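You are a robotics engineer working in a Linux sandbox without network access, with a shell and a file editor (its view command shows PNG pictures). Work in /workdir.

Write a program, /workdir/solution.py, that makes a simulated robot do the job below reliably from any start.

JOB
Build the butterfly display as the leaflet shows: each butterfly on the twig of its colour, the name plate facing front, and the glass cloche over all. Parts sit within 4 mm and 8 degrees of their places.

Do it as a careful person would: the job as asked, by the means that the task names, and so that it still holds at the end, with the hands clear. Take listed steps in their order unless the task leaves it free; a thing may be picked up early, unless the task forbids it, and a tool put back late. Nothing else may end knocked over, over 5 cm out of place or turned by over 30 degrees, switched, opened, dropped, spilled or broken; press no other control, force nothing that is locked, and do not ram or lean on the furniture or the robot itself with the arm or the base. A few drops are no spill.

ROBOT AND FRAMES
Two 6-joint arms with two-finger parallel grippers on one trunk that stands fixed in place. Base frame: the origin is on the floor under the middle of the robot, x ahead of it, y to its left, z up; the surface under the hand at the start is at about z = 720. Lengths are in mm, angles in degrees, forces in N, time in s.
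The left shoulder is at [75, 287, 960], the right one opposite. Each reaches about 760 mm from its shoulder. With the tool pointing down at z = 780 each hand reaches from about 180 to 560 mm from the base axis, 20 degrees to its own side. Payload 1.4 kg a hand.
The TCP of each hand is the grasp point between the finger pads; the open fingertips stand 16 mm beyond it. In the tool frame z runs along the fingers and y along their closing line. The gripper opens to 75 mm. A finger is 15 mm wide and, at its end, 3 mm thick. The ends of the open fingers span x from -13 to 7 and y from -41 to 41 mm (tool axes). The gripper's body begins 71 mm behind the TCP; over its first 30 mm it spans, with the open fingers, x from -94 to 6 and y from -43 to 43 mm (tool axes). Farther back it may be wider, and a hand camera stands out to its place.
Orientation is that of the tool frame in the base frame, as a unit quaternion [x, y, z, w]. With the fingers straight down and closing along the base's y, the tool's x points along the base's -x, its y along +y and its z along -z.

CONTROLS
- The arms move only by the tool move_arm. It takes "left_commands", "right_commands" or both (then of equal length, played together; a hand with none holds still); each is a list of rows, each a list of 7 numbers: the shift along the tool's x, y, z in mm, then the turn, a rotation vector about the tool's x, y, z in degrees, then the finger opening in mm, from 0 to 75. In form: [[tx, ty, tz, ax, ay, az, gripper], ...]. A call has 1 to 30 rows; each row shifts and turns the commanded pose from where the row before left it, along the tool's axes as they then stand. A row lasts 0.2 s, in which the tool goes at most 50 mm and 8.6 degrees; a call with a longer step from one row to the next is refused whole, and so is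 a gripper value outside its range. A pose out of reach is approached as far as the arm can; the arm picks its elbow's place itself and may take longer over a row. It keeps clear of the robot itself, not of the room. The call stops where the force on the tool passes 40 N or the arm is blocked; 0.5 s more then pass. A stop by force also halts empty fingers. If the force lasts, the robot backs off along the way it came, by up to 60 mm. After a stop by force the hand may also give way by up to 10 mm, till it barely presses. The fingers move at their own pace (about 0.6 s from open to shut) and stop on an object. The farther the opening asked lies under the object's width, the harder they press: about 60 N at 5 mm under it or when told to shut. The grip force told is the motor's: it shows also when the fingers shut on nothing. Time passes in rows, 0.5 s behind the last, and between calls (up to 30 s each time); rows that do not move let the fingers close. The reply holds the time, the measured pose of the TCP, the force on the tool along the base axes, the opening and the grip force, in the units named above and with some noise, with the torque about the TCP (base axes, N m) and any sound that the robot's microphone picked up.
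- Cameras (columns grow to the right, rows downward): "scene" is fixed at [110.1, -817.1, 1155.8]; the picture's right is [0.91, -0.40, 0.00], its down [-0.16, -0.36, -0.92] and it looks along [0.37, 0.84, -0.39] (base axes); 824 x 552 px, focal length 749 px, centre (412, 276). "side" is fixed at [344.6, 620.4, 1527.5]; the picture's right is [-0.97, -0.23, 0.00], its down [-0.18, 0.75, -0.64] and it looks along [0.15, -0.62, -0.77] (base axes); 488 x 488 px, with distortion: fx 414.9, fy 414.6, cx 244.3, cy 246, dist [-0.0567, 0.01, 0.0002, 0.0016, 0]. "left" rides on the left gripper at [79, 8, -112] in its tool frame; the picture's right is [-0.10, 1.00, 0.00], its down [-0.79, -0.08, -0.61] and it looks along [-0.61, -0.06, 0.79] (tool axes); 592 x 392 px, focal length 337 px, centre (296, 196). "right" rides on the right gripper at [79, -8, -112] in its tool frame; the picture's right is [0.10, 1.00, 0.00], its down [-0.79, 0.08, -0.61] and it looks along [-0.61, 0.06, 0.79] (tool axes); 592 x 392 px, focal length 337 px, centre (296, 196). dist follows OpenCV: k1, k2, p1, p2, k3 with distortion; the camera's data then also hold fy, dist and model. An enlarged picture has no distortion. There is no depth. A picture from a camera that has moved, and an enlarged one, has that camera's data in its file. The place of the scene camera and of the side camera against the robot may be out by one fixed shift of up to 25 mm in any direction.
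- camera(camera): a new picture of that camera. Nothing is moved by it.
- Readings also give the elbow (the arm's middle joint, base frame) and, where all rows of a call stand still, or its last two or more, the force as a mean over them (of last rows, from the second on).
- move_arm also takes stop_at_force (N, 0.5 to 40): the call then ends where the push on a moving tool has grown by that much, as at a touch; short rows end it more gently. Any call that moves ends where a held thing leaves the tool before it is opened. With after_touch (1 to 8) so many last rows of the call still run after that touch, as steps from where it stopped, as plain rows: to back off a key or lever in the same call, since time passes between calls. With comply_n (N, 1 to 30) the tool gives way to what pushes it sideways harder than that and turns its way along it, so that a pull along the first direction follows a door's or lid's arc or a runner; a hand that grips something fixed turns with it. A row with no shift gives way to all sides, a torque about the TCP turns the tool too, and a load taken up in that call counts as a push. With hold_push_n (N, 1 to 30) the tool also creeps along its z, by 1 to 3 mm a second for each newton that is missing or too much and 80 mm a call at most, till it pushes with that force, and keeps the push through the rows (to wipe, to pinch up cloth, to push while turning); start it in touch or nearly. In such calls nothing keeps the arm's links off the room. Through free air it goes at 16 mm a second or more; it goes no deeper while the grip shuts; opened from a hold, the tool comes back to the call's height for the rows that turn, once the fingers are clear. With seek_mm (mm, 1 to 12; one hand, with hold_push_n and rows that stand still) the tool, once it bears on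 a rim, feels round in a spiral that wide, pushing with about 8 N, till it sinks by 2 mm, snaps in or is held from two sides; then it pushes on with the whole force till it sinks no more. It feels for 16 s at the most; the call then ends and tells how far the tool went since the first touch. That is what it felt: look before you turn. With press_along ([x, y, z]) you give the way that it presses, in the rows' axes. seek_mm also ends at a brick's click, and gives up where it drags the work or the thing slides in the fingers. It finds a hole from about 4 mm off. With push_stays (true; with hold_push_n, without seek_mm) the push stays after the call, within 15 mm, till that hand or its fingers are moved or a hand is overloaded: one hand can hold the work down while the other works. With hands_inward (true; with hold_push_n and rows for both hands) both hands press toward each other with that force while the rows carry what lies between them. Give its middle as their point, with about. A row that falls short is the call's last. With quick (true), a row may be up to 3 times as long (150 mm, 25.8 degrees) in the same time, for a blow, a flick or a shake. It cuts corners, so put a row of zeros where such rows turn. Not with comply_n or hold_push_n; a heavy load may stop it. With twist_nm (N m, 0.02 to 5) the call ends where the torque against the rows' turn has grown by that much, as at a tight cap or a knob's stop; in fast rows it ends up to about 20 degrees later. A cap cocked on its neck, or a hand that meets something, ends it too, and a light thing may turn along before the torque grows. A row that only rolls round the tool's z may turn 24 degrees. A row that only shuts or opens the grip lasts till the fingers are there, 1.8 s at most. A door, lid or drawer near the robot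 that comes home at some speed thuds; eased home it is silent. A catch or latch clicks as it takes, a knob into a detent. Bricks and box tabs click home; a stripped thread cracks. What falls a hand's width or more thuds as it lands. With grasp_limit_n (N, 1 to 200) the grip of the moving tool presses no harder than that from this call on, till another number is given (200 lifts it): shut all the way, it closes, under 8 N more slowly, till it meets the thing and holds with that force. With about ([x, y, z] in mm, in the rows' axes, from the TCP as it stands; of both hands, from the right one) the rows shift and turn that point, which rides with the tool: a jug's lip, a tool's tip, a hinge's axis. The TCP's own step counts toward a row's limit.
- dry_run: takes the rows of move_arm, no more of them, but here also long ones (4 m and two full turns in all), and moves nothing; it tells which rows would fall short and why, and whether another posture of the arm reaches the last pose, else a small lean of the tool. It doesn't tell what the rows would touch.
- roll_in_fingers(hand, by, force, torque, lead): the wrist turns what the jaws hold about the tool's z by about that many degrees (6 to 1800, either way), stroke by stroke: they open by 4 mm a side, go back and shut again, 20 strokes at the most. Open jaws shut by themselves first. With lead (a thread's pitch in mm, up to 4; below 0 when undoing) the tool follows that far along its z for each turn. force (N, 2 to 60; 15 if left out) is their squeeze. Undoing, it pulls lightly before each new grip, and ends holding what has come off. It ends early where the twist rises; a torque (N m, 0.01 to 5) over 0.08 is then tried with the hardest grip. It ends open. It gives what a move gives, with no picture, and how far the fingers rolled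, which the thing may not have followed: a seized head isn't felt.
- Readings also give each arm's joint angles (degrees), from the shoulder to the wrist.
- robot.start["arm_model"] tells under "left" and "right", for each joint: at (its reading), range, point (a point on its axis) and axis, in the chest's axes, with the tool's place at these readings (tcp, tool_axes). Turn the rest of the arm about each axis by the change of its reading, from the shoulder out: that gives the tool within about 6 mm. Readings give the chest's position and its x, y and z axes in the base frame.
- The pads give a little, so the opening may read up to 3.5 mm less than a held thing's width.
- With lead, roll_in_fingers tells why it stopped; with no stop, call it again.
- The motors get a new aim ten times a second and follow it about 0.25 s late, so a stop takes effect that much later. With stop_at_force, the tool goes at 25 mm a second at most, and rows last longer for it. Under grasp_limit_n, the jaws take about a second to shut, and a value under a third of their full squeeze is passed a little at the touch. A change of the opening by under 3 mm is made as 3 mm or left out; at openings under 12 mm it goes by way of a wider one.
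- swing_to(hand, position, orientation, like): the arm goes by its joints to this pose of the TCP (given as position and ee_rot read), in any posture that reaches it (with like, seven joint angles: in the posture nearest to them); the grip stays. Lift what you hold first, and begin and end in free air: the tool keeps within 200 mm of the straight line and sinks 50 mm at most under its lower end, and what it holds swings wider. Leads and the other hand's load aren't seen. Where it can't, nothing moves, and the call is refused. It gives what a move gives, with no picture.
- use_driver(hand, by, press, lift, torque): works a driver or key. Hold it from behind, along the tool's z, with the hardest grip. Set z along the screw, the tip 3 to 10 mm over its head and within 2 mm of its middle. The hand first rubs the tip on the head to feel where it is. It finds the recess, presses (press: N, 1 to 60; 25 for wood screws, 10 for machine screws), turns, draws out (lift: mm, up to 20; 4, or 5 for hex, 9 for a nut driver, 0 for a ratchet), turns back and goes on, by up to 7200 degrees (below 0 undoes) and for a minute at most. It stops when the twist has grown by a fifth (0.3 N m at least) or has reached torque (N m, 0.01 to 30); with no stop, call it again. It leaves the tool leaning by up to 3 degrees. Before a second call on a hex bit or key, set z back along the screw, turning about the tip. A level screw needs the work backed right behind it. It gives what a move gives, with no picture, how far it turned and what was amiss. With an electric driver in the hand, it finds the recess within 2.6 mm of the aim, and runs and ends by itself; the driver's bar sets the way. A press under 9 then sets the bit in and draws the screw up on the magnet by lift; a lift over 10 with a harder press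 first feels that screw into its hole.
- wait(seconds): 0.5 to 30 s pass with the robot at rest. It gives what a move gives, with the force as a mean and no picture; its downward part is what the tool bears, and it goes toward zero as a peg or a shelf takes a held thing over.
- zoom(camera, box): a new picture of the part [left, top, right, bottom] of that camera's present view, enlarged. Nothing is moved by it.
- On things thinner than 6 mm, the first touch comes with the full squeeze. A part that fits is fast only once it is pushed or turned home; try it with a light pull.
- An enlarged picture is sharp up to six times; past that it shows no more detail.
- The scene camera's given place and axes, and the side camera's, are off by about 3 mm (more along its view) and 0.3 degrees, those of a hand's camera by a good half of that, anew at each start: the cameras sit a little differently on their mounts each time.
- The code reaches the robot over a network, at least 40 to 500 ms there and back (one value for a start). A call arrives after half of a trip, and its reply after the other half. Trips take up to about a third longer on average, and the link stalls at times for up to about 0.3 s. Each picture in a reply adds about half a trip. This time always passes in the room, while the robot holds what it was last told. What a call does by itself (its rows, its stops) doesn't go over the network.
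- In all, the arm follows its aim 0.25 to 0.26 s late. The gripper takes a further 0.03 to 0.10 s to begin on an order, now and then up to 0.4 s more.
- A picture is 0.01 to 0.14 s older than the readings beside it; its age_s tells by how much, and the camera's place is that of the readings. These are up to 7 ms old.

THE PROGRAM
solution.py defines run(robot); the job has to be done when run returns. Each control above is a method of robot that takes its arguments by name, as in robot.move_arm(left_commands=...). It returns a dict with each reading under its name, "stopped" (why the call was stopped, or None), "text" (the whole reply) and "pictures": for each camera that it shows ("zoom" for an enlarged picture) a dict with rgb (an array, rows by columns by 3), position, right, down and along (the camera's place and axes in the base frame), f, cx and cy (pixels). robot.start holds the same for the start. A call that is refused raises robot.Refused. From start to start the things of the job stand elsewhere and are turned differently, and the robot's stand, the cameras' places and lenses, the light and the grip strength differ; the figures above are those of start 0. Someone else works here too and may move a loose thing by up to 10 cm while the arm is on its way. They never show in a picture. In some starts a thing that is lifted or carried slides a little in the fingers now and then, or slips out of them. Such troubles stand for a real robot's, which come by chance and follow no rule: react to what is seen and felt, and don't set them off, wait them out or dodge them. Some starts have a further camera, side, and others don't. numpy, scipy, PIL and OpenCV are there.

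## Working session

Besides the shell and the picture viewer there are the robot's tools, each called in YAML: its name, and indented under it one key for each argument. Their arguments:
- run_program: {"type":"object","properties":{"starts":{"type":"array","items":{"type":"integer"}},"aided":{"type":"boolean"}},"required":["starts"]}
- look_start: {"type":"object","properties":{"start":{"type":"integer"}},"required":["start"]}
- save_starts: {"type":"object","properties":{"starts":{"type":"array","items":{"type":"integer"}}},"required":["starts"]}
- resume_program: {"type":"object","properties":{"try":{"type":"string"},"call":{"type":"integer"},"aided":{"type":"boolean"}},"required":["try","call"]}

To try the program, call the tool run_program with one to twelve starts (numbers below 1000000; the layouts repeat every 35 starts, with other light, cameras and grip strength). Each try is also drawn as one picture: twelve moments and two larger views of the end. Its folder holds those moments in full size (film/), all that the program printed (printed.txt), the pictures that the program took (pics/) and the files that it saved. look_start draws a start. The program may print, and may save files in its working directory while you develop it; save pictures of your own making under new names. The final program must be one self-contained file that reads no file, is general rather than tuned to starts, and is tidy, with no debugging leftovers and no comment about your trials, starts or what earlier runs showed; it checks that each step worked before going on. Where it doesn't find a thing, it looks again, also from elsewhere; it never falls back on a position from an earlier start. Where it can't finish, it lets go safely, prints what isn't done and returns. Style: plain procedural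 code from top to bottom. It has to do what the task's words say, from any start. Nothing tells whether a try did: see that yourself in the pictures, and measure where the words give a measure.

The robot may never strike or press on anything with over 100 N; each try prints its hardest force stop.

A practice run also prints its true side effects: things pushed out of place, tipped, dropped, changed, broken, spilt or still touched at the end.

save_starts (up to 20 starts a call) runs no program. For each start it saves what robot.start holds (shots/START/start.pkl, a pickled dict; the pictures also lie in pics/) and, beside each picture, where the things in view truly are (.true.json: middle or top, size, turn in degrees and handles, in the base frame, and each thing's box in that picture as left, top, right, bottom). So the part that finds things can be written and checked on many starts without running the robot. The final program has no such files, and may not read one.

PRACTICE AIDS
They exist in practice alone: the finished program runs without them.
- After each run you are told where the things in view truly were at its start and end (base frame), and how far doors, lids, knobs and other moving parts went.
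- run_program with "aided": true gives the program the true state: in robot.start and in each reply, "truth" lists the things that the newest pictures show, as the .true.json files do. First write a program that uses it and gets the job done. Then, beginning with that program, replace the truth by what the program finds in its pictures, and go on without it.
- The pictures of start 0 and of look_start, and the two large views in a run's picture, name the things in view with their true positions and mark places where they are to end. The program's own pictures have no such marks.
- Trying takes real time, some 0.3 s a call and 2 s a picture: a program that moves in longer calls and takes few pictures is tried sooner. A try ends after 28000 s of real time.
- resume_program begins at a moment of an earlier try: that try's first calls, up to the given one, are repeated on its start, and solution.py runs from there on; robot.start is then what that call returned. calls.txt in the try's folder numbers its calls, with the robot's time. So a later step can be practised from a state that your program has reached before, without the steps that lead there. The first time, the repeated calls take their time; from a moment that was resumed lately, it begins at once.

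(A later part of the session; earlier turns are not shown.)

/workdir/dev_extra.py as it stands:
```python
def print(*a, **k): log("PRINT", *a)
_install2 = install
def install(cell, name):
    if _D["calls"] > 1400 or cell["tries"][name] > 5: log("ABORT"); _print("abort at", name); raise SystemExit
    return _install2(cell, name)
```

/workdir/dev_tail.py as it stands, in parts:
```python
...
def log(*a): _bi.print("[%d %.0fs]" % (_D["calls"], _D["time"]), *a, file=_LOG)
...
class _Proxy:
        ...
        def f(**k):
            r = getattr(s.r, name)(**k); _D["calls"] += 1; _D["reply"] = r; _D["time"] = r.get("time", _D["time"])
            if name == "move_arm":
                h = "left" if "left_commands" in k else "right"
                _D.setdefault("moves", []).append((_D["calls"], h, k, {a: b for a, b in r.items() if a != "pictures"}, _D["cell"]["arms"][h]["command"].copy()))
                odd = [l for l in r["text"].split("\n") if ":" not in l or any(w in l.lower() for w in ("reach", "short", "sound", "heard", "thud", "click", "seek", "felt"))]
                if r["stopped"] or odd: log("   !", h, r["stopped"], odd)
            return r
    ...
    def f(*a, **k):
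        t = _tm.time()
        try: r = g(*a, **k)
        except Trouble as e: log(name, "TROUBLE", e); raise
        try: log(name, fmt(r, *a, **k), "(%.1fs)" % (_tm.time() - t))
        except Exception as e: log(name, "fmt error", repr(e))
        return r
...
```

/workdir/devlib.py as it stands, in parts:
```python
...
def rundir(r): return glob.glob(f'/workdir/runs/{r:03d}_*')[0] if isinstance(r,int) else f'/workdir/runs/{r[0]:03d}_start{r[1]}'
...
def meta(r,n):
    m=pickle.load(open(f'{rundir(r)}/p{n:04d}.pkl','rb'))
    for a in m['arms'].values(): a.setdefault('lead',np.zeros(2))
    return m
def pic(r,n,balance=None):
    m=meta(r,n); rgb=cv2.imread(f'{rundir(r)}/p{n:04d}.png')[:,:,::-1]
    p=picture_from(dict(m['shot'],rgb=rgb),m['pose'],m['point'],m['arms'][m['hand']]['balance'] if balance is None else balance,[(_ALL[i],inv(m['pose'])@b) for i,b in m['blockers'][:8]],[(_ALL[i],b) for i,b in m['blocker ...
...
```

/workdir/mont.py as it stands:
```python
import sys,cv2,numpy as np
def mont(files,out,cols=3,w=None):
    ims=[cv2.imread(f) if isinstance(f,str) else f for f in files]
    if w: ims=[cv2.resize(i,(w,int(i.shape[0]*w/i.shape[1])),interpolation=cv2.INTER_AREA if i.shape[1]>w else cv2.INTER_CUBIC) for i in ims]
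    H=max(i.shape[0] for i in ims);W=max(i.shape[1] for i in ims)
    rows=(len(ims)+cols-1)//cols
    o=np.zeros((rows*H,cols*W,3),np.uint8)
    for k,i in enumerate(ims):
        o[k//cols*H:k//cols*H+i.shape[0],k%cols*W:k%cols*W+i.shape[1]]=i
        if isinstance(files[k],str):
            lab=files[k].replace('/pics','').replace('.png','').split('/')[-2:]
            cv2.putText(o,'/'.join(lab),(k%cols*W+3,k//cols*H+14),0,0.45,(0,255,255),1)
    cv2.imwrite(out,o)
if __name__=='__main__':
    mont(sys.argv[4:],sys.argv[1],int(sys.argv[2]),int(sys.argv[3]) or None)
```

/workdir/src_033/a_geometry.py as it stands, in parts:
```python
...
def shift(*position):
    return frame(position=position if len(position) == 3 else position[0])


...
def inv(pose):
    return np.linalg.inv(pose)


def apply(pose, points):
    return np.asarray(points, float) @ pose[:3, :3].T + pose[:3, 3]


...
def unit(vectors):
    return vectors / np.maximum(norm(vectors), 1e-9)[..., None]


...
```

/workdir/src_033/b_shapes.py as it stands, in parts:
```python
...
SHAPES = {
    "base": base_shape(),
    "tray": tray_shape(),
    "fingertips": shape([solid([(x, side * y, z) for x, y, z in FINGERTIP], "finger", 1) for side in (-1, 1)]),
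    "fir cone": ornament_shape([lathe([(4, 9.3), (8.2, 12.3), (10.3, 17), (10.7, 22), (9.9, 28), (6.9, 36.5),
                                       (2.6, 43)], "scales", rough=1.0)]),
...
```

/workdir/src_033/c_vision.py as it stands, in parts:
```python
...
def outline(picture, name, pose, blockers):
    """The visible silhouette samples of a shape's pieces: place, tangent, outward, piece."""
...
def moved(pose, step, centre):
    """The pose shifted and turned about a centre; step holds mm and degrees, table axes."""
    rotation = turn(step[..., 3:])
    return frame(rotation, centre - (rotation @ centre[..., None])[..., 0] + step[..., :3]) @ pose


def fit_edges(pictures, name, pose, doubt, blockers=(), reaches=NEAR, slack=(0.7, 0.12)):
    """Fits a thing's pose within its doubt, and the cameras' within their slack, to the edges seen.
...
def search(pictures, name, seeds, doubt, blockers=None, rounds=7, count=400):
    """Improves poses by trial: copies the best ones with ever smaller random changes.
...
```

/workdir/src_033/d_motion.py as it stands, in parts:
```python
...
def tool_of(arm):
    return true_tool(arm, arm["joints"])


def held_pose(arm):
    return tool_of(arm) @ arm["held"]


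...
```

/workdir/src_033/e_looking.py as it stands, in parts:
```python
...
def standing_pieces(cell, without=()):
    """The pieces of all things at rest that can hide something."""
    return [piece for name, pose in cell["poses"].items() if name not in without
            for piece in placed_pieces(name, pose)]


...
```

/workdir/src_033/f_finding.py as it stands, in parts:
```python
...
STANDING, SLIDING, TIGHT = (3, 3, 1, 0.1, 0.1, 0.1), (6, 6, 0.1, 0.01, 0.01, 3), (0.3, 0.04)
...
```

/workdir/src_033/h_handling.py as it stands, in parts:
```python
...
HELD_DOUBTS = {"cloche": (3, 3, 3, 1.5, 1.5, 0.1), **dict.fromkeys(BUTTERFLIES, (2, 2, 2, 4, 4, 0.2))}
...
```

```bash
cd /workdir && cat src/c_vision.py
```

```text
# ------------------------------------------------------------------ vision

# hue, half width of hue, least and most saturation, least and most brightness
COLOURS = {
    "moss": (76, 18, 0.40, 0.85, 0.15, 0.9), "green": (115, 22, 0.45, 1, 0.15, 1),
    "teal": (175, 20, 0.40, 1, 0.12, 1), "blue": (227, 16, 0.50, 1, 0.15, 1),
    "purple": (273, 18, 0.38, 1, 0.12, 1), "pink": (340, 14, 0.25, 0.62, 0.3, 1),
    "red": (4, 10, 0.64, 1, 0.15, 1), "orange": (25, 7, 0.74, 1, 0.33, 1),
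    "yellow": (47, 8, 0.62, 1, 0.25, 1), "gold": (40, 6, 0.6, 0.9, 0.2, 0.85),
    "olive": (42, 10, 0.45, 0.8, 0.12, 0.6), "brown": (24, 5, 0.53, 0.88, 0.08, 0.48),
    "bark": (27, 7, 0.33, 0.62, 0.1, 0.55), "twig": (27, 7, 0.33, 0.62, 0.1, 0.55),
    "wood": (31, 6, 0.38, 0.7, 0.25, 1), "white": (30, 180, 0, 0.17, 0.35, 1),
    "stem": (35, 25, 0.08, 0.42, 0.2, 1), "pin": (30, 180, 0, 0.4, 0.1, 1),
    "shell": (43, 6, 0.62, 0.9, 0.25, 1), "mahogany": (16, 8, 0.4, 0.85, 0.08, 0.6),
    "wing": (30, 180, 0, 0.45, 0, 0.5), "scales": (23, 6, 0.4, 0.9, 0.03, 0.72),
    "black": (30, 180, 0, 1, 0, 0.2), "finger": (30, 180, 0, 0.35, 0, 0.35),
    "sheen": (30, 180, 0, 0.12, 0, 0.6),
}
MOSS_RGB, DIMMEST = np.array([0.37, 0.42, 0.215]), 0.04
# how far from the expected outline edges are sought, round by round
NEAR, FAR = (2.5, 1.5, 0.8, 0.6), (8, 6, 4, 2.5, 1.5, 0.8)


def picture_from(shot, pose, point, balance, fingers, other_arm):
    """A picture with its camera's pose, its pixels per mm at a point and what blocks its view.

    The fingers' pieces are placed in the camera's frame, the other arm's in the table frame.
    """
    rgb = cv2.GaussianBlur(shot["rgb"].astype(np.float32), (0, 0), 0.8) * np.float32(balance / 255)
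    return dict(log=np.log(rgb + DIMMEST), pose=pose, f=shot["f"], centre=np.array([shot["cx"], shot["cy"]]) - 0.5,
                scale=shot["f"] / norm(point - pose[:3, 3]), fingers=fingers, other_arm=other_arm, maps={})


def project(picture, points):
    local = (points - picture["pose"][:3, 3]) @ picture["pose"][:3, :3]
    return local[..., :2] / np.maximum(local[..., 2:], 1) * picture["f"] + picture["centre"]


def rays(picture, pixels):
    flat = (np.asarray(pixels) - picture["centre"]) / picture["f"]
    return unit(np.c_[flat, np.ones(len(flat))] @ picture["pose"][:3, :3].T)


def inside(picture, pixels, border=2):
    size = np.array(picture["log"].shape[1::-1])
    return ((pixels > border) & (pixels < size - 1 - border)).all(axis=-1)


def sample(image, pixels):
    """The image's values at an array of rows by columns of pixel positions."""
    return cv2.remap(image, pixels.astype(np.float32), None, cv2.INTER_LINEAR,
                     borderMode=cv2.BORDER_REPLICATE)


def brush(picture, size):
    """A round kernel about size mm across."""
    return cv2.getStructuringElement(cv2.MORPH_ELLIPSE, (int(size * picture["scale"] / 2) * 2 + 3,) * 2)


def rim_lines(picture):
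    """Thin lines that are greener than what lies beside them, as the edge of the glass is."""
    green = cv2.GaussianBlur(picture["log"][..., 1] - picture["log"][..., 0], (0, 0), 0.8)
    return np.tanh(np.maximum(cv2.morphologyEx(green, cv2.MORPH_TOPHAT, brush(picture, 7)) - 0.025, 0) / 0.08)


def mottled(picture, image):
    """The broad and mottled patches of an image, with their gaps and their deep shadows filled."""
    shade, size = np.uint8(np.clip(picture["log"][..., 0] * 70 + 230, 0, 255)), len(brush(picture, 4))
    mottle = cv2.blur(np.float32(cv2.absdiff(shade, cv2.medianBlur(shade, size)).clip(0, 6)), (size, size))
    warmth = cv2.blur(picture["log"][..., 0] - picture["log"][..., 2], brush(picture, 1.5).shape)
    shadows = np.clip((90 - np.float32(shade)) / 20, 0, 1) * np.clip(warmth / 0.06 - 1, 0, 1)
    image = cv2.morphologyEx(np.maximum(image, shadows), cv2.MORPH_CLOSE, brush(picture, 0.6))
    image *= np.clip(mottle - 1.3, 0, 1)
    return cv2.morphologyEx(image, cv2.MORPH_OPEN, brush(picture, 3))


def colour_map(picture, colour, blur=0):
    """For each pixel, from 0 to 255, how well it matches a colour; the latest maps are kept."""
    maps = picture["maps"]
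    if (colour, blur) in maps:
        image = maps.pop((colour, blur))
    elif blur:
        image = cv2.blur(colour_map(picture, colour), (2 * blur + 1, 2 * blur + 1))
    elif colour == "rim":
        image = np.uint8(255 * rim_lines(picture))
    else:
        hue, saturation, value = cv2.split(cv2.cvtColor(np.exp(picture["log"]) - DIMMEST, cv2.COLOR_RGB2HSV))
        middle, width, pale, deep, dark, bright = COLOURS[colour]
        misses = [(np.abs(wrap(hue - middle)) - width) / (0.5 * width), (pale - saturation) / 0.08,
                  (saturation - deep) / 0.08, (dark - value) / 0.07, (np.minimum(value, 1) - bright) / 0.12]
        image = np.clip(1 - np.max(misses, axis=0), 0, 1)
        image = np.uint8(255 * (mottled(picture, image) if colour == "scales" else image))
    if len(maps) > 18:
        del maps[next(iter(maps))]
    maps[colour, blur] = image
    return image


def likeness(picture, colour, pixels, blur=0):
    """From 0 to 1, how well the picture matches a colour at these pixels."""
    return sample(colour_map(picture, colour, blur), pixels) / 255


def patch_likeness(picture, colour, points, size):
    """From 0 to 1, how well the picture matches a colour over squares, size mm across, round these points."""
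    sums = cv2.integral(colour_map(picture, colour), sdepth=cv2.CV_64F)
    halves = size / 2 * picture["f"] / norm(points - picture["pose"][:3, 3])
    signs = np.array([(1, 1), (-1, -1), (1, -1), (-1, 1)])
    corners = sample(sums, project(picture, points) + 0.5 + signs[:, None] * halves[:, None])
    return signs.prod(axis=1) @ corners / (255 * 4 * halves ** 2)


def hidden(eye, points, blockers):
    """Which points cannot be seen from the eye because of (piece, pose) blockers."""
    blocked = np.zeros(len(points), bool)
    balls = np.array([pose @ piece["middle"] for piece, pose in blockers]).reshape(-1, 4)[:, :3] - eye
    sizes = np.array([piece["size"] for piece, _ in blockers])
    along = unit(points - eye) @ balls.T
    crossed = (norm(balls) ** 2 - along ** 2 < sizes ** 2) & (along - sizes < norm(points - eye)[:, None])
    for index in np.flatnonzero(crossed.any(axis=0)):
        (piece, pose), near = blockers[index], np.flatnonzero(crossed[:, index] & ~blocked)
        normals = piece["planes"][:, :3] @ pose[:3, :3].T
        offsets = piece["planes"][:, 3] + 0.25 - normals @ pose[:3, 3]
        start, end = points[near] @ normals.T + offsets, normals @ eye + offsets
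        share = start / (start - end + 1e-9)
        enters = np.where(start > 0, np.where(end > 0, 2, share), 0).max(axis=1)
        leaves = np.where((start <= 0) & (end > 0), share, 1).min(axis=1)
        blocked[near] = enters < leaves
    return blocked


def unseen(picture, points, blockers):
    """Which points lie behind the blockers or the robot's hands in a picture."""
    fingers = [(piece, picture["pose"] @ place) for piece, place in picture["fingers"]]
    return hidden(picture["pose"][:3, 3], points, [*blockers, *fingers, *picture["other_arm"]])


def outline(picture, name, pose, blockers):
    """The visible silhouette samples of a shape's pieces: place, tangent, outward, piece."""
    model, eye = SHAPES[name], picture["pose"][:3, 3]
    edges, owners = model["edges"], model["edges_owner"]
    view = apply(inv(pose), eye) - edges[:, :3]
    first, second = np.sum(edges[:, 6:9] * view, axis=1), np.sum(edges[:, 9:] * view, axis=1)
    edge_on = (model["colours"][owners] == "wing") & (np.abs(unit(view)[:, 0]) < 0.035)
    keep = np.flatnonzero((first * second < 0) & np.isfinite(model["rough"][owners]) & ~edge_on)
    keep = keep[inside(picture, project(picture, apply(pose, edges[keep, :3])))]
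    keep = keep[~unseen(picture, apply(pose, edges[keep, :3]), placed_pieces(name, pose) + blockers)]
    outward = edges[keep, 6:9] * np.abs(second[keep, None]) + edges[keep, 9:] * np.abs(first[keep, None])
    return edges[keep, :3], edges[keep, 3:6], unit(outward), owners[keep]


def find_edges(picture, points, tangents, outward, colours, reach):
    """Searches across each silhouette sample, reach mm each way, for the edge in the picture.

    Gives the normals of the planes through the eye and those edges, and their strengths.
    """
    eye, pixels = picture["pose"][:3, 3], project(picture, points)
    across = np.cross(tangents, points - eye)
    across = unit(across * np.sign(np.sum(across * outward, axis=1))[:, None])
    normals = unit(project(picture, points + 0.05 * across) - pixels)
    spans = np.clip(reach * picture["f"] / norm(points - eye), 2, 40)[:, None]
    steps = np.arange(-int(spans.max()) - 4, int(spans.max()) + 5)
    line = pixels[:, None] + steps[:, None] * normals[:, None]
    profile = sample(picture["log"], line)
    change = profile[:, 4:-2] - profile[:, 2:-4]
    grey = change.mean(axis=2)
    contrast = np.hypot(grey, 1.5 * norm(change - grey[..., None]))
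    strength = np.zeros_like(contrast)
    for colour in set(colours):
        rows = colours == colour
        if colour == "hole":
            contrast[rows] = np.maximum(grey[rows], 0)
            match = 1.0
        elif colour == "rim":
            contrast[rows] = likeness(picture, colour, line[rows], 1)[:, 3:-3] / 3
            match = 1.0
        elif colour == "knob":
            contrast[rows] = 2 * np.maximum(change[rows, :, 0] - change[rows, :, 1], 0)
            match = 1.0
        elif colour == "scales":
            like = likeness(picture, colour, line[rows], int(picture["scale"] / 2) + 1)
            contrast[rows] = np.maximum(like[:, :-6] - like[:, 6:], 0) ** 2
            match = 1.0
        else:
            like = likeness(picture, colour, line[rows])
            like = np.maximum(like, 0.4 * likeness(picture, "sheen", line[rows])) if colour == "black" else like
            match = (0.2 + 0.8 * np.maximum(like[:, :-6], like[:, 1:-5])) * (1 - 0.6 * like[:, 6:])
        strength[rows] = match * contrast[rows] / (contrast[rows] + 0.15)
    before, at, after = contrast[:, :-2], contrast[:, 1:-1], contrast[:, 2:]
    strength = strength[:, 1:-1] * ((at >= before) & (at > after))
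    strength *= np.abs(steps[4:-4]) <= spans
    best = np.arange(len(points)), (strength * (1 - 0.4 * (steps[4:-4] / spans) ** 2)).argmax(axis=1)
    fine = (before - after)[best] / np.minimum(2 * (before - 2 * at + after)[best], -1e-6)
    found = pixels + (steps[4:-4][best[1]] + np.clip(fine, -0.5, 0.5))[:, None] * normals
    planes = unit(np.cross(rays(picture, found), tangents))
    return planes, strength[best] * inside(picture, found)


def moved(pose, step, centre):
    """The pose shifted and turned about a centre; step holds mm and degrees, table axes."""
    rotation = turn(step[..., 3:])
    return frame(rotation, centre - (rotation @ centre[..., None])[..., 0] + step[..., :3]) @ pose


def fit_edges(pictures, name, pose, doubt, blockers=(), reaches=NEAR, slack=(0.7, 0.12)):
    """Fits a thing's pose within its doubt, and the cameras' within their slack, to the edges seen.

    Doubt and slack are in mm and degrees. Gives the pose, the share of its outline
    that was found, the pictures with their new camera poses and the information matrix.
    """
    model, views = SHAPES[name], [dict(picture) for picture in pictures]
    prior = np.concatenate([np.repeat(each, 6 // len(each)) for each in [doubt] + [slack] * len(views)]) ** -2.0
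    total = np.zeros(len(prior))
    for index, reach in enumerate(reaches):
        if index % 2 == 0:
            outlines = [outline(view, name, pose, list(blockers)) for view in views]
        found = {}
        for k, (view, (points, tangents, outward, owners)) in enumerate(zip(views, outlines), 1):
            if len(points) > 3:
                planes, strength = find_edges(view, apply(pose, points), tangents @ pose[:3, :3].T,
                                              outward @ pose[:3, :3].T, model["colours"][owners],
                                              reach + model["rough"][owners])
                found[k] = points, planes @ view["pose"][:3, :3], strength, owners
        for _ in range(3):
            centres = [apply(pose, model["middle"])] + [view["pose"][:3, 3] for view in views]
            matrix, vector, (good, count) = np.diag(prior), prior * total, np.zeros((2, len(views)))
            for k, (points, planes, strength, owners) in found.items():
                points, planes = apply(pose, points), planes @ views[k - 1]["pose"][:3, :3].T
                misses = np.sum(planes * (points - centres[k]), axis=1)
                grain = 0.2 + model["rough"][owners] + 0.5 * norm(centres[0] - centres[k]) / views[k - 1]["f"]
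                weights = strength / (1 + (misses / np.maximum(0.3 * reach, 0.6 * grain)) ** 2) / grain ** 2
                slopes = np.zeros((len(points), len(prior)))
                for mover, sign in ((0, 1), (k, -1)):
                    slopes[:, 6 * mover:6 * mover + 6] = sign * np.c_[
                        planes, np.radians(np.cross(points - centres[mover], planes))]
                matrix, vector = matrix + slopes.T * weights @ slopes, vector + slopes.T @ (weights * misses)
                good[k - 1], count[k - 1] = np.sum((strength > 0.15) & (np.abs(misses) < 1.5 * grain)), len(points)
            steps = -np.linalg.solve(matrix, vector).reshape(-1, 6)
            total += steps.ravel()
            pose = moved(pose, steps[0], centres[0])
            for view, step, centre in zip(views, steps[1:], centres[1:]):
                view["pose"] = moved(view["pose"], step, centre)
    return dict(pose=pose, pictures=views, information=matrix, support=good.sum() / (count.sum() + 10),
                found=good, sought=count)


RANDOM = np.random.default_rng(0)
UNTELLING = (None, "hole", "pin", "twig", "wing", "knob")
FAINT = ("stem", "wood", "olive", "black")


def telling_spots(name):
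    """Skin samples, about as many of each piece with a telling colour: place, normal, weight.

    An ornament also has spots round its body, which count against that colour.
    """
    model, chosen = SHAPES[name], []
    for index, piece in enumerate(model["pieces"]):
        if piece["colour"] not in UNTELLING:
            own = RANDOM.permutation(np.flatnonzero(model["skin_owner"] == index))
            chosen += list(own[:100 if index == 0 else 25 if piece["colour"] in FAINT else 50])
    spots, colours = np.c_[model["skin"][chosen], np.ones(len(chosen))], model["colours"][model["skin_owner"][chosen]]
    halo = spots[:100 * (name in RINGS)] * (1, 1, 1, 1, 1, 1, -1)
    halo[:, :3] += 2.5 * halo[:, 3:6]
    return np.r_[spots, halo], np.r_[colours, colours[:len(halo)]]


SPOTS = {name: telling_spots(name) for name in SHAPES}
SPOTS["cloche"] = np.c_[ring(81.75, 0.5, sides=150), np.tile((0, 0, 1, 1), (150, 1))], np.full(150, "rim")


def spots_in_sight(picture, name, pose, blockers):
    """The spots that are in sight, and some beside the outline that count against a colour."""
    (spots, colours), eye = SPOTS[name], picture["pose"][:3, 3]
    seen = ~unseen(picture, apply(pose, spots[:, :3]), placed_pieces(name, pose) + blockers) & (spots[:, 6] > 0)
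    points, _, outward, owners = outline(picture, name, pose, blockers)
    shades, view = SHAPES[name]["colours"][owners], unit(apply(inv(pose), eye) - points)
    outward = unit(outward - view * np.sum(outward * view, axis=1)[:, None])
    halo = RANDOM.permutation(np.flatnonzero(~np.isin(shades, [*UNTELLING[1:], "rim"])))[:seen.sum() // 3]
    return (np.r_[spots[seen], np.c_[points + 2 * outward, outward, -np.ones(len(view))][halo]],
            np.r_[colours[seen], shades[halo]])


def colour_tallies(pictures, spot_sets, poses, blur):
    """For each colour and pose, how many spots agree with the pictures and how many are seen."""
    tallies, axes = {}, np.swapaxes(poses[:, :3, :3], 1, 2)
    for picture, (spots, colours) in zip(pictures, spot_sets):
        points = spots[:, :3] @ axes + poses[:, None, :3, 3]
        view, pixels = picture["pose"][:3, 3] - points, project(picture, points)
        facing = np.einsum("...i,...i", unit(view), spots[:, 3:6] @ axes)
        facing = np.where(spots[:, 6] > 0, 3 * facing, 2 - 5 * np.abs(facing))
        weights = spots[:, 6] * np.clip(facing, 0, 1) * inside(picture, pixels)
        size = int(blur * picture["f"] / norm(picture["pose"][:3, 3] - poses[0, :3, 3]))
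        for colour in set(colours):
            rows = colours == colour
            agreed = likeness(picture, colour, pixels[:, rows], size) * weights[:, rows]
            counts = np.array([agreed, np.maximum(weights[:, rows], 0)]).sum(axis=2)
            tallies[colour] = tallies.get(colour, 0) + counts
    return tallies


def colour_scores(pictures, spot_sets, poses, blur):
    """For each pose, up to 1, how well the colours in the pictures agree with the spots."""
    agreed, seen = sum(colour_tallies(pictures, spot_sets, poses, blur).values(), np.zeros((2, len(poses))))
    return agreed / (seen + 8)


def search(pictures, name, seeds, doubt, blockers=None, rounds=7, count=400):
    """Improves poses by trial: copies the best ones with ever smaller random changes.

    doubt gives the first changes in mm and degrees. With blockers the seeds lie
    close together, and only what is in sight at the first counts. Gives pose and score.
    """
    spot_sets = [SPOTS[name] if blockers is None else spots_in_sight(picture, name, seeds[0], blockers)
                 for picture in pictures]
    poses, spread = np.asarray(seeds), np.repeat(doubt, 6 // len(doubt))
    middle = np.r_[SHAPES[name]["middle"], 1]
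    for index in range(rounds + 1):
        scores = colour_scores(pictures, spot_sets, poses, 2.0 if index < 4 else 0.7)
        if blockers is not None:
            strays = np.c_[((poses - seeds[0]) @ middle)[:, :3], turn_of(poses @ inv(seeds[0]))]
            scores -= 0.006 * norm(strays / spread) ** 2
        best = poses[np.argsort(-scores)[:count // 16]]
        parents = best[RANDOM.integers(len(best), size=count)]
        steps = RANDOM.normal(size=(count, 6)) * spread * 0.7 ** index
        poses = np.concatenate([best, moved(parents, steps, (parents @ middle)[:, :3])])
    return best[0], scores.max()
```

```bash
cd /workdir && cat weak.py slides.py devlib.py; cat dev_tail.py
```

```text
import re,sys,glob,collections,numpy as np
S=collections.defaultdict(list); H=collections.defaultdict(list)
for d in sorted(glob.glob(f'/workdir/runs/{int(sys.argv[1]):03d}_start*')):
    L=open(d+'/log.txt').read().split('\n'); out=[]
    for i,l in enumerate(L):
        if ' registered ' in l:
            j=i+1
            while ' match ' in L[j]: j+=1
            if ' observe ' in L[j]:
                m=re.search(r'#(\d+) \[.*?\] (\w+).* s([\d.]+) yaw',l)
                if m:
                    H[m[2]].append(float(m[3]))
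                    if float(m[3])<.6 and m[2]!='tray' and 'cloche' not in L[i+1]: out.append(f'H#{m[1]} {m[2]} {m[3]}')
                m=re.search(r'\[(\d+) .*#(\d+) \[.*?\] ([a-z ]+) \[.* r([\d.]+) s([\d.]+)',L[i+1])
                if m:
                    S[m[3].split()[-1]].append(float(m[5]))
                    if float(m[5])<.58: out.append(f'{m[1]}#{m[2]} {m[3][:5]} {m[5]}')
    print(d[-8:],'; '.join(out))
for k,v in list(S.items())+list(H.items()): print(k,len(v),np.percentile(v,[5,25,50,90]).round(2))
import glob,re,sys,numpy as np
tot=0
for d in sorted(glob.glob('/workdir/runs/0[23]*_start*')):
    r=int(d.split('/')[-1][:3])
    if r<int(sys.argv[1]): continue
    try: L=open(d+'/log.txt').read().split('\n')
    except: continue
    name=None; out=[]; n=0; k=0
    for l in L:
        if '=====' in l: name=l.split('===== ')[1].split()[0]
        if '] take width' in l: n+=1; k=0
        m=re.search(r'^\[(\d+).*fit_held .* d\[(.*?)\]',l)
        if m:
            k+=1; v=np.array(m[2].split(),float)
            if (np.linalg.norm(v[:3])>3.8 and name!='cloche') or np.linalg.norm(v[3:5])>7 or abs(v[2])>3.3: out.append(f'{m[1]} {name}#{k} {v[:5].round().astype(int).tolist()}'.replace(', ',' '))
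        if 'not in the fingers' in l and 'PRINT' in l and r!=32: out.append('LOST '+name)
    tot+=n
    if n: print(d.split('/')[-1].replace('_start','/'),n,*out,sep='; ')
print(tot)
# development helpers on top of the production modules
import glob,pickle,time,sys,os
sys.path.insert(0,'/workdir')
for f in sorted(glob.glob('/workdir/src/*.py')): exec(compile(open(f).read(),f,'exec'))
from mont import mont
np.set_printoptions(precision=2,suppress=True,linewidth=170)
def draw(picture,bodies,blockers=(),scale=1,cam=None,crop=None):
    p=dict(picture); p['pose']=picture['pose'] if cam is None else cam
    I=np.clip(np.maximum(np.exp(p['log'])-.04,0)[:,:,::-1]**.75*255,0,255).astype('u1'); I=cv2.resize(I,None,fx=scale,fy=scale,interpolation=cv2.INTER_CUBIC)
    for b in bodies:
        oth=[x for o in bodies if o is not b for x in placed_pieces(o['name'],o['pose'])]
        X=outline(p,b['name'],b['pose'],oth+list(blockers))[0]
        for u in (project(p,apply(b['pose'],X))+.5)*scale-.5: cv2.circle(I,tuple((u*4).astype(int)),4,(255,255,0),-1,cv2.LINE_AA,2)
    return I
def old(run):
    import meas
    out={}
    for n,p in meas.loadc(run).items():
        if p['cam'] not in HANDS: continue
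        w=p['last'][p['cam']+'_width']
        out[n]=lambda p=p,w=w:picture_from(dict(p,rgb=meas.img(p)),p['T'],np.ones(3),[(a,p['tool'][p['cam']]@b) for a,b in hand_pieces(w)[:8]])
    return out
def show(pose): return np.r_[pose[:3,3],turn_of(pose)]
_ALL=[*FINGERS[-1],*FINGERS[1],*PALM,*ARM_PIECES.values()]
def rundir(r): return glob.glob(f'/workdir/runs/{r:03d}_*')[0] if isinstance(r,int) else f'/workdir/runs/{r[0]:03d}_start{r[1]}'
def numbers(r): return sorted(int(f[-8:-4]) for f in glob.glob(rundir(r)+'/p[0-9]*.pkl'))
def meta(r,n):
    m=pickle.load(open(f'{rundir(r)}/p{n:04d}.pkl','rb'))
    for a in m['arms'].values(): a.setdefault('lead',np.zeros(2))
    return m
def pic(r,n,balance=None):
    m=meta(r,n); rgb=cv2.imread(f'{rundir(r)}/p{n:04d}.png')[:,:,::-1]
    p=picture_from(dict(m['shot'],rgb=rgb),m['pose'],m['point'],m['arms'][m['hand']]['balance'] if balance is None else balance,[(_ALL[i],inv(m['pose'])@b) for i,b in m['blockers'][:8]],[(_ALL[i],b) for i,b in m['blockers'][8:]]); p.update(n=n,hand=m['hand']); return p
def true_base(s):
    import json
    b=[x for x in json.load(open(glob.glob(f'/workdir/shots/{s}/pics/*scene.true.json')[0]))['things'] if 'base' in x['name']][0]
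    return shift(*b['centre'][:2],765)@spin(2,b['yaw']+90)


# ======================================================= development logging
import pickle as _pk, time as _tm, traceback as _tb, os as _os
np.set_printoptions(precision=2, suppress=True, linewidth=200)
_D = dict(n=0, calls=0, t0=_tm.time(), time=0, cell=None)
_LOG = open("log.txt", "w", buffering=1)
import builtins as _bi
def log(*a): _bi.print("[%d %.0fs]" % (_D["calls"], _D["time"]), *a, file=_LOG)
def _show(pose): return np.r_[pose[:3, 3], turn_of(pose)]
class _Proxy:
    def __init__(s, r): s.r = r; s.start = r.start; s.Refused = r.Refused
    def __getattr__(s, name):
        def f(**k):
            r = getattr(s.r, name)(**k); _D["calls"] += 1; _D["reply"] = r; _D["time"] = r.get("time", _D["time"])
            if name == "move_arm":
                h = "left" if "left_commands" in k else "right"
                _D.setdefault("moves", []).append((_D["calls"], h, k, {a: b for a, b in r.items() if a != "pictures"}, _D["cell"]["arms"][h]["command"].copy()))
                odd = [l for l in r["text"].split("\n") if ":" not in l or any(w in l.lower() for w in ("reach", "short", "sound", "heard", "thud", "click", "seek", "felt"))]
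                if r["stopped"] or odd: log("   !", h, r["stopped"], odd)
            return r
        return f
_PIECES = {id(p): i for i, p in enumerate([*FINGERS[-1], *FINGERS[1], *PALM, *ARM_PIECES.values()])}
_photograph = photograph
def photograph(cell, arm, point, radius):
    p = _photograph(cell, arm, point, radius); p["n"] = _D["calls"]; shot = _D["reply"]["pictures"]["zoom"]
    cv2.imwrite("p%04d.png" % p["n"], shot["rgb"][:, :, ::-1])
    _pk.dump(dict(shot={a: b for a, b in shot.items() if a != "rgb"}, pose=p["pose"], hand=arm["hand"], point=point, radius=radius, arms=cell["arms"], poses=cell["poses"],
                  blockers=[(_PIECES[id(a)], p["pose"] @ b) for a, b in p["fingers"]] + [(_PIECES[id(a)], b) for a, b in p["other_arm"]]), open("p%04d.pkl" % p["n"], "wb"))
    return p
def _trace(name, fmt):
    g = globals().get(name)
    if g is None: return
    def f(*a, **k):
        t = _tm.time()
        try: r = g(*a, **k)
        except Trouble as e: log(name, "TROUBLE", e); raise
        try: log(name, fmt(r, *a, **k), "(%.1fs)" % (_tm.time() - t))
        except Exception as e: log(name, "fmt error", repr(e))
        return r
    globals()[name] = f
def _record(pictures, name, pose):
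    _D.setdefault("fits", []).append((_D["calls"], [p.get("n") for p in pictures], [dict(name=name, pose=pose)], [p["pose"] for p in pictures]))
    return "#%d %s" % (len(_D["fits"]) - 1, [p.get("n") for p in pictures])
_fit_edges = fit_edges
def fit_edges(pictures, name, *a, **k):
    r = _fit_edges(pictures, name, *a, **k); _D["last"] = (_D.get("last", []) + [r])[-14:]; return r
def _match_text(r, cell, pictures, name, pose, doubt, slack=None):
    f = [f for f in _D["last"] if np.allclose(f["pose"], r[0])][0]
    return "%s %s %s d%s r%.2f s%.2f" % (_record(f["pictures"], name, r[0]), name, _show(r[0]).round(1), np.r_[r[0][:3, 3] - pose[:3, 3], turn_of(r[0] @ inv(pose))].round(1), r[1], f["support"])
def _reg_text(r, cell, pictures, host, blockers=()):
    if r is None: return "%s %s NONE" % (_record(pictures, host, cell["poses"][host]), host)
    c = cell["poses"][host][:3, 3]
    return "%s %s s%.2f tilt %.1f yaw %.1f %s" % (_record(r, host, cell["poses"][host]), host, _D["last"][-1]["support"], tilt_of(cell["poses"][host]), turn_of(cell["poses"][host])[2], " ".join(str((apply(a["pose"] @ inv(b["pose"]), c) - c).round(1)) for a, b in zip(r, pictures)))
_match = match
_trace("match", _match_text)
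_trace("registered", _reg_text)
_trace("fit_held", lambda r, cell, pictures, name, start: "%s s%.2f d%s" % (_record(r["pictures"], name, r["pose"]).split(" [")[0], r["support"], _show(inv(start) @ r["pose"]).round(1)))
_trace("observe", lambda r, cell, arm, host, place: "off %s drift %s" % (_show(inv(cell["poses"][host] @ place) @ r[0]).round(1), r[1].round(1)))
_trace("follow_base", lambda r, cell, pictures: "%s fit %s s%.2f" % (_show(cell["poses"]["base"]).round(1), _show(_D["last"][-1]["pose"]).round(1), _D["last"][-1]["support"]))
_guesses, _loud = guesses, match
def guesses(cell, pictures, name):
    global match
    match = _match
    try: g = _guesses(cell, pictures, name)
    finally: match = _loud
    log("guesses", name, np.array([x[1] for x in g]), (middle_of(name, g[0][0]).round(), "tilt %.0f" % tilt_of(g[0][0])) if g else None); return g
def _grip_text(T):
    y = heading(T[:, 1]) - 90; d = spin(2, -y) @ T
    return "%s y%.0f p%.0f" % ((T @ [0, 0, 14, 1])[:3].round().astype(int), wrap(y), np.degrees(np.arctan2(d[0, 2], -d[2, 2])))
_trace("plan", lambda m, cell, name, regrip=False: m and "%s merit %.0f %s %s %s" % (name, m["merit"] + 20, m["hand"], _grip_text(m["tool"]), "" if m["final"] else "STOP HANDOVER" if m["end"] is None else "STOP %s" % _show(m["end"]).round()))
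_trace("plan_hand_over", lambda r, cell, giver: "%s w%.0f %s at %s" % (r[1]["hand"], r[1]["width"], _grip_text(r[1]["tool"]), _show(r[0]).round()))
_trace("take", lambda r, cell, name, move: "width %.1f" % cell["arms"][move["hand"]]["width"])
_trace("sink", lambda r, cell, arm, host, place, entry: "%s" % (held_pose(arm)[:3, 3] - (cell["poses"][host] @ place)[:3, 3]).round(1))
_trace("is_seated", lambda r, cell, name: "%s %s %s" % (name, r, _show(inv(seat_of(cell, name)) @ cell["poses"][name]).round(1)))
for _n in ("put", "locate", "set_down", "review"): _trace(_n, lambda r, *a, **k: "")
_install = install
def install(cell, name):
    _pk.dump({k: v for k, v in cell.items() if k != "robot"}, open("cp%04d.pkl" % _D["calls"], "wb")); log("=====", name)
    return _install(cell, name)
_print = _bi.print
def print(*a, **k):
    if "file" not in k: log("PRINT", *a)
    _print(*a, **k)
_trace("calibrate", lambda r, cell, arm: (r, arm["hand"], arm["offsets"], arm["lead"], _show(arm["mount"]), _show(inv(arm["lens"]) @ arm["camera"])))
_new_arm = new_arm
_send = send
def send(cell, *a, **k):
    _D["cell"] = cell
    return _send(cell, *a, **k)
exec(open("/workdir/dev_extra.py").read())
_run = run
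def run(robot):
    try: _run(_Proxy(robot))
    except SystemExit: pass
    except Exception: log(_tb.format_exc()); print(_tb.format_exc().strip().split("\n")[-1])
    finally:
        _pk.dump({k: _D.get(k) for k in ("fits", "moves")}, open("log.pkl", "wb"))
        print("calls", _D["calls"], "robot time %.0f" % _D["time"], "real %.0f" % (_tm.time() - _D["t0"]), "cpu %.0f" % _tm.process_time(), "rss", __import__("resource").getrusage(0).ru_maxrss // 1024)
```

```bash
cd /workdir && export OMP_NUM_THREADS=1 && python3 slides.py 26 | grep -v "^032\|^02[89]\|^03[01]" | cut -c1-420; cat > heldb.py <<'EOF'
# heldb.py RUN START... : dumps fit_held candidates -> v/held_RUN_START.pkl
exec(open('/workdir/devlib.py').read())
import re
def held_cases(r):
    L=pickle.load(open(rundir(r)+'/log.pkl','rb')); grip=0
    for l in open(rundir(r)+'/log.txt'):
        if '] take width' in l: grip+=1
        m=re.search(r'fit_held #(\d+)',l)
        if not m: continue
        k=int(m[1]); call,ns,bodies,_=L['fits'][k]; _,ns0,hosts,cams=L['fits'][k-1]; name=bodies[0]['name']
        if name=='cloche' or ns0!=ns: continue
        def load(ns=ns,cams=cams,hosts=hosts):
            M=meta(r,ns[0]); arm=M['arms'][M['hand']]; cell=dict(arms=M['arms'],poses=M['poses']); cell['poses'][hosts[0]['name']]=hosts[0]['pose']
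            ps=[pic(r,n) for n in ns]; read=held_pose(arm)
            change=apply(cams[0]@inv(shift(arm['drift'])@ps[0]['pose']),read[:3,3])-read[:3,3]
            for p,c in zip(ps,cams): p['pose']=c
            ps[1]['other_arm']=[(a,shift(arm['drift']+change)@b) for a,b in ps[1]['other_arm']]
            return cell,arm,ps,shift(change)@read,shift(arm['drift']+change)@tool_of(arm)
        yield dict(k=k,call=call,name=name,grip=grip,pose=bodies[0]['pose'],host=hosts[0]['name']),load
if __name__=='__main__':
  for a in sys.argv[1:]:
    r=tuple(map(int,a.split('/'))); out=[]
    for c,load in held_cases(r):
        if r==(34,74) and c['call']>512: break
        cell,arm,ps,start,tool=load(); name=c['name']
        doubt=np.array(HELD_DOUBTS.get(name,(2,2,2,4,4,4))); blockers=standing_pieces(cell); top=apply(start,1.4*SHAPES[name]['middle']); view=unit(top-ps[0]['pose'][:3,3])
        rocks=np.r_[np.zeros((1,6)),4*np.eye(6)[3:5],-4*np.eye(6)[3:5]]
        seeds=[*moved(start,rocks,top),search(ps,name,[start],doubt,blockers)[0],search(ps,name,[start],3*doubt,blockers)[0]]+[shift(s*view)@start for s in (-8,-4,4,8)]
        F=[fit_edges(ps,name,s,doubt,blockers,slack=TIGHT) for s in seeds]
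        out.append(dict(c,start=start,tool=tool,expect=np.array([len(outline(p,name,start,blockers)[0]) for p in ps]),poses=np.array([f['pose'] for f in F]),found=np.array([f['found'] for f in F]),sought=np.array([f['sought'] for f in F])))
    pickle.dump(out,open('/workdir/v/held_%d_%d.pkl'%r,'wb'))
EOF
(python3 heldb.py 34/74 34/70 34/73 34/77 34/83 34/88 27/36 27/40 27/43 > v/h1.txt 2>&1 &) ; time timeout 570 python3 heldb.py 33/79 33/86 33/87 33/89 33/90 33/93 27/45 27/47; cat v/h1.txt; ls v/held_*
```

```text
026/14; 16; 218 toadstool#1 [0 -1 4 -2 0]; 257 name#1 [1 2 4 -2 -3]; 496 orange#3 [0 -4 0 -5 0]
026/22; 17; 259 name#1 [2 3 3 -1 -2]; 498 orange#1 [0 -3 3 -3 0]; 654 pink#1 [0 -3 2 -1 0]; 907 cloche#1 [-2 1 -5 0 0]
026/24; 18; 233 fir#5 [-1 0 1 1 11]; 253 fir#9 [5 -1 1 1 -2]; 379 name#1 [2 3 4 1 -4]; 629 orange#1 [-1 -1 4 0 1]; 939 red#1 [0 0 4 -1 -1]
026/37; 17; 261 name#1 [1 4 6 0 -1]
026/50; 18; 511 orange#1 [0 -3 4 -1 1]; 657 yellow#1 [0 0 4 -1 0]; 697 purple#1 [0 -1 4 -2 0]; 796 red#1 [1 1 5 -1 -1]
026/53; 18; 538 orange#1 [-2 -1 4 3 3]; 706 upper#1 [-2 -2 2 0 -1]
027/36; 18; 244 name#1 [1 4 3 -1 -2]; 310 lower#1 [1 0 4 0 -1]; 435 green#1 [0 -2 3 -1 0]; 725 yellow#1 [0 0 4 0 0]
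027/40; 17; 332 blue#1 [-1 -4 1 0 0]; 409 green#1 [1 -1 5 0 -1]; 563 upper#1 [-4 1 0 0 0]
027/41; 17; 752 purple#1 [-1 -4 1 0 1]; LOST cloche
027/43; 17; 386 blue#1 [0 -3 2 -1 0]; 425 white#1 [2 -3 2 -1 -3]; 491 green#1 [0 1 4 0 -2]; 535 orange#1 [0 -2 4 0 0]; 836 red#1 [2 -1 3 -2 -3]
027/45; 18; 347 blue#1 [-1 -3 2 0 0]
027/47; 17; 478 orange#1 [0 1 4 0 0]
033/79; 16; 235 name#1 [1 2 5 -1 -2]; 295 lower#1 [1 1 4 1 -1]; 438 green#1 [0 0 4 0 -1]; 653 purple#1 [0 0 4 -1 0]; 735 red#1 [0 0 3 -1 -1]
033/86; 16; 228 name#1 [0 2 7 2 -1]; 250 name#6 [-2 2 3 2 5]; 534 upper#1 [-2 -1 -4 0 -1]; 756 red#1 [2 -2 5 -2 -2]
033/87; 16; 141 snail#1 [-4 -1 1 -1 0]; 314 blue#1 [-1 -3 2 0 0]; 391 green#1 [1 0 4 0 -1]; 437 orange#1 [2 -1 4 -2 -2]
033/89; 16; 335 blue#1 [-1 -3 3 -1 0]; 452 orange#1 [0 -2 4 0 0]; 503 upper#1 [-1 -1 3 0 0]; 666 teal#1 [0 -1 5 -1 0]
033/90; 17; 247 name#1 [1 3 3 -1 -4]
033/93; 19; 441 white#1 [-1 -2 3 0 0]; 534 orange#1 [0 -1 4 -1 0]; 701 yellow#1 [0 0 4 0 0]; 784 teal#1 [0 0 4 0 1]
034/70; 16; 349 blue#1 [0 -6 5 0 0]; 508 orange#1 [0 -2 3 0 0]
034/73; 17
034/74; 13; 490 orange#3 [1 -4 8 1 0]; 510 orange#6 [-2 0 10 -4 2]; 849 orange#1 [-1 1 3 0 0]
034/77; 16
034/83; 16; 231 name#1 [2 -3 3 -2 -5]; 448 green#1 [1 0 6 -1 -2]; 485 orange#1 [0 -2 6 -1 -1]; 545 upper#1 [-1 4 -1 -1 1]; 666 purple#1 [0 -1 4 -2 -2]
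034/88; 20; 294 lower#1 [-3 3 5 1 2]; 465 white#1 [0 -3 2 1 -1]; 516 green#1 [0 -4 2 -3 0]
477
v/held_27_36.pkl
v/held_27_45.pkl
v/held_27_47.pkl
v/held_33_79.pkl
v/held_33_86.pkl
v/held_33_87.pkl
v/held_33_89.pkl
v/held_33_90.pkl
v/held_33_93.pkl
v/held_34_70.pkl
v/held_34_73.pkl
v/held_34_74.pkl
v/held_34_77.pkl
v/held_34_83.pkl
v/held_34_88.pkl
real	3m29.383s
user	3m26.537s
sys	0m0.613s
```

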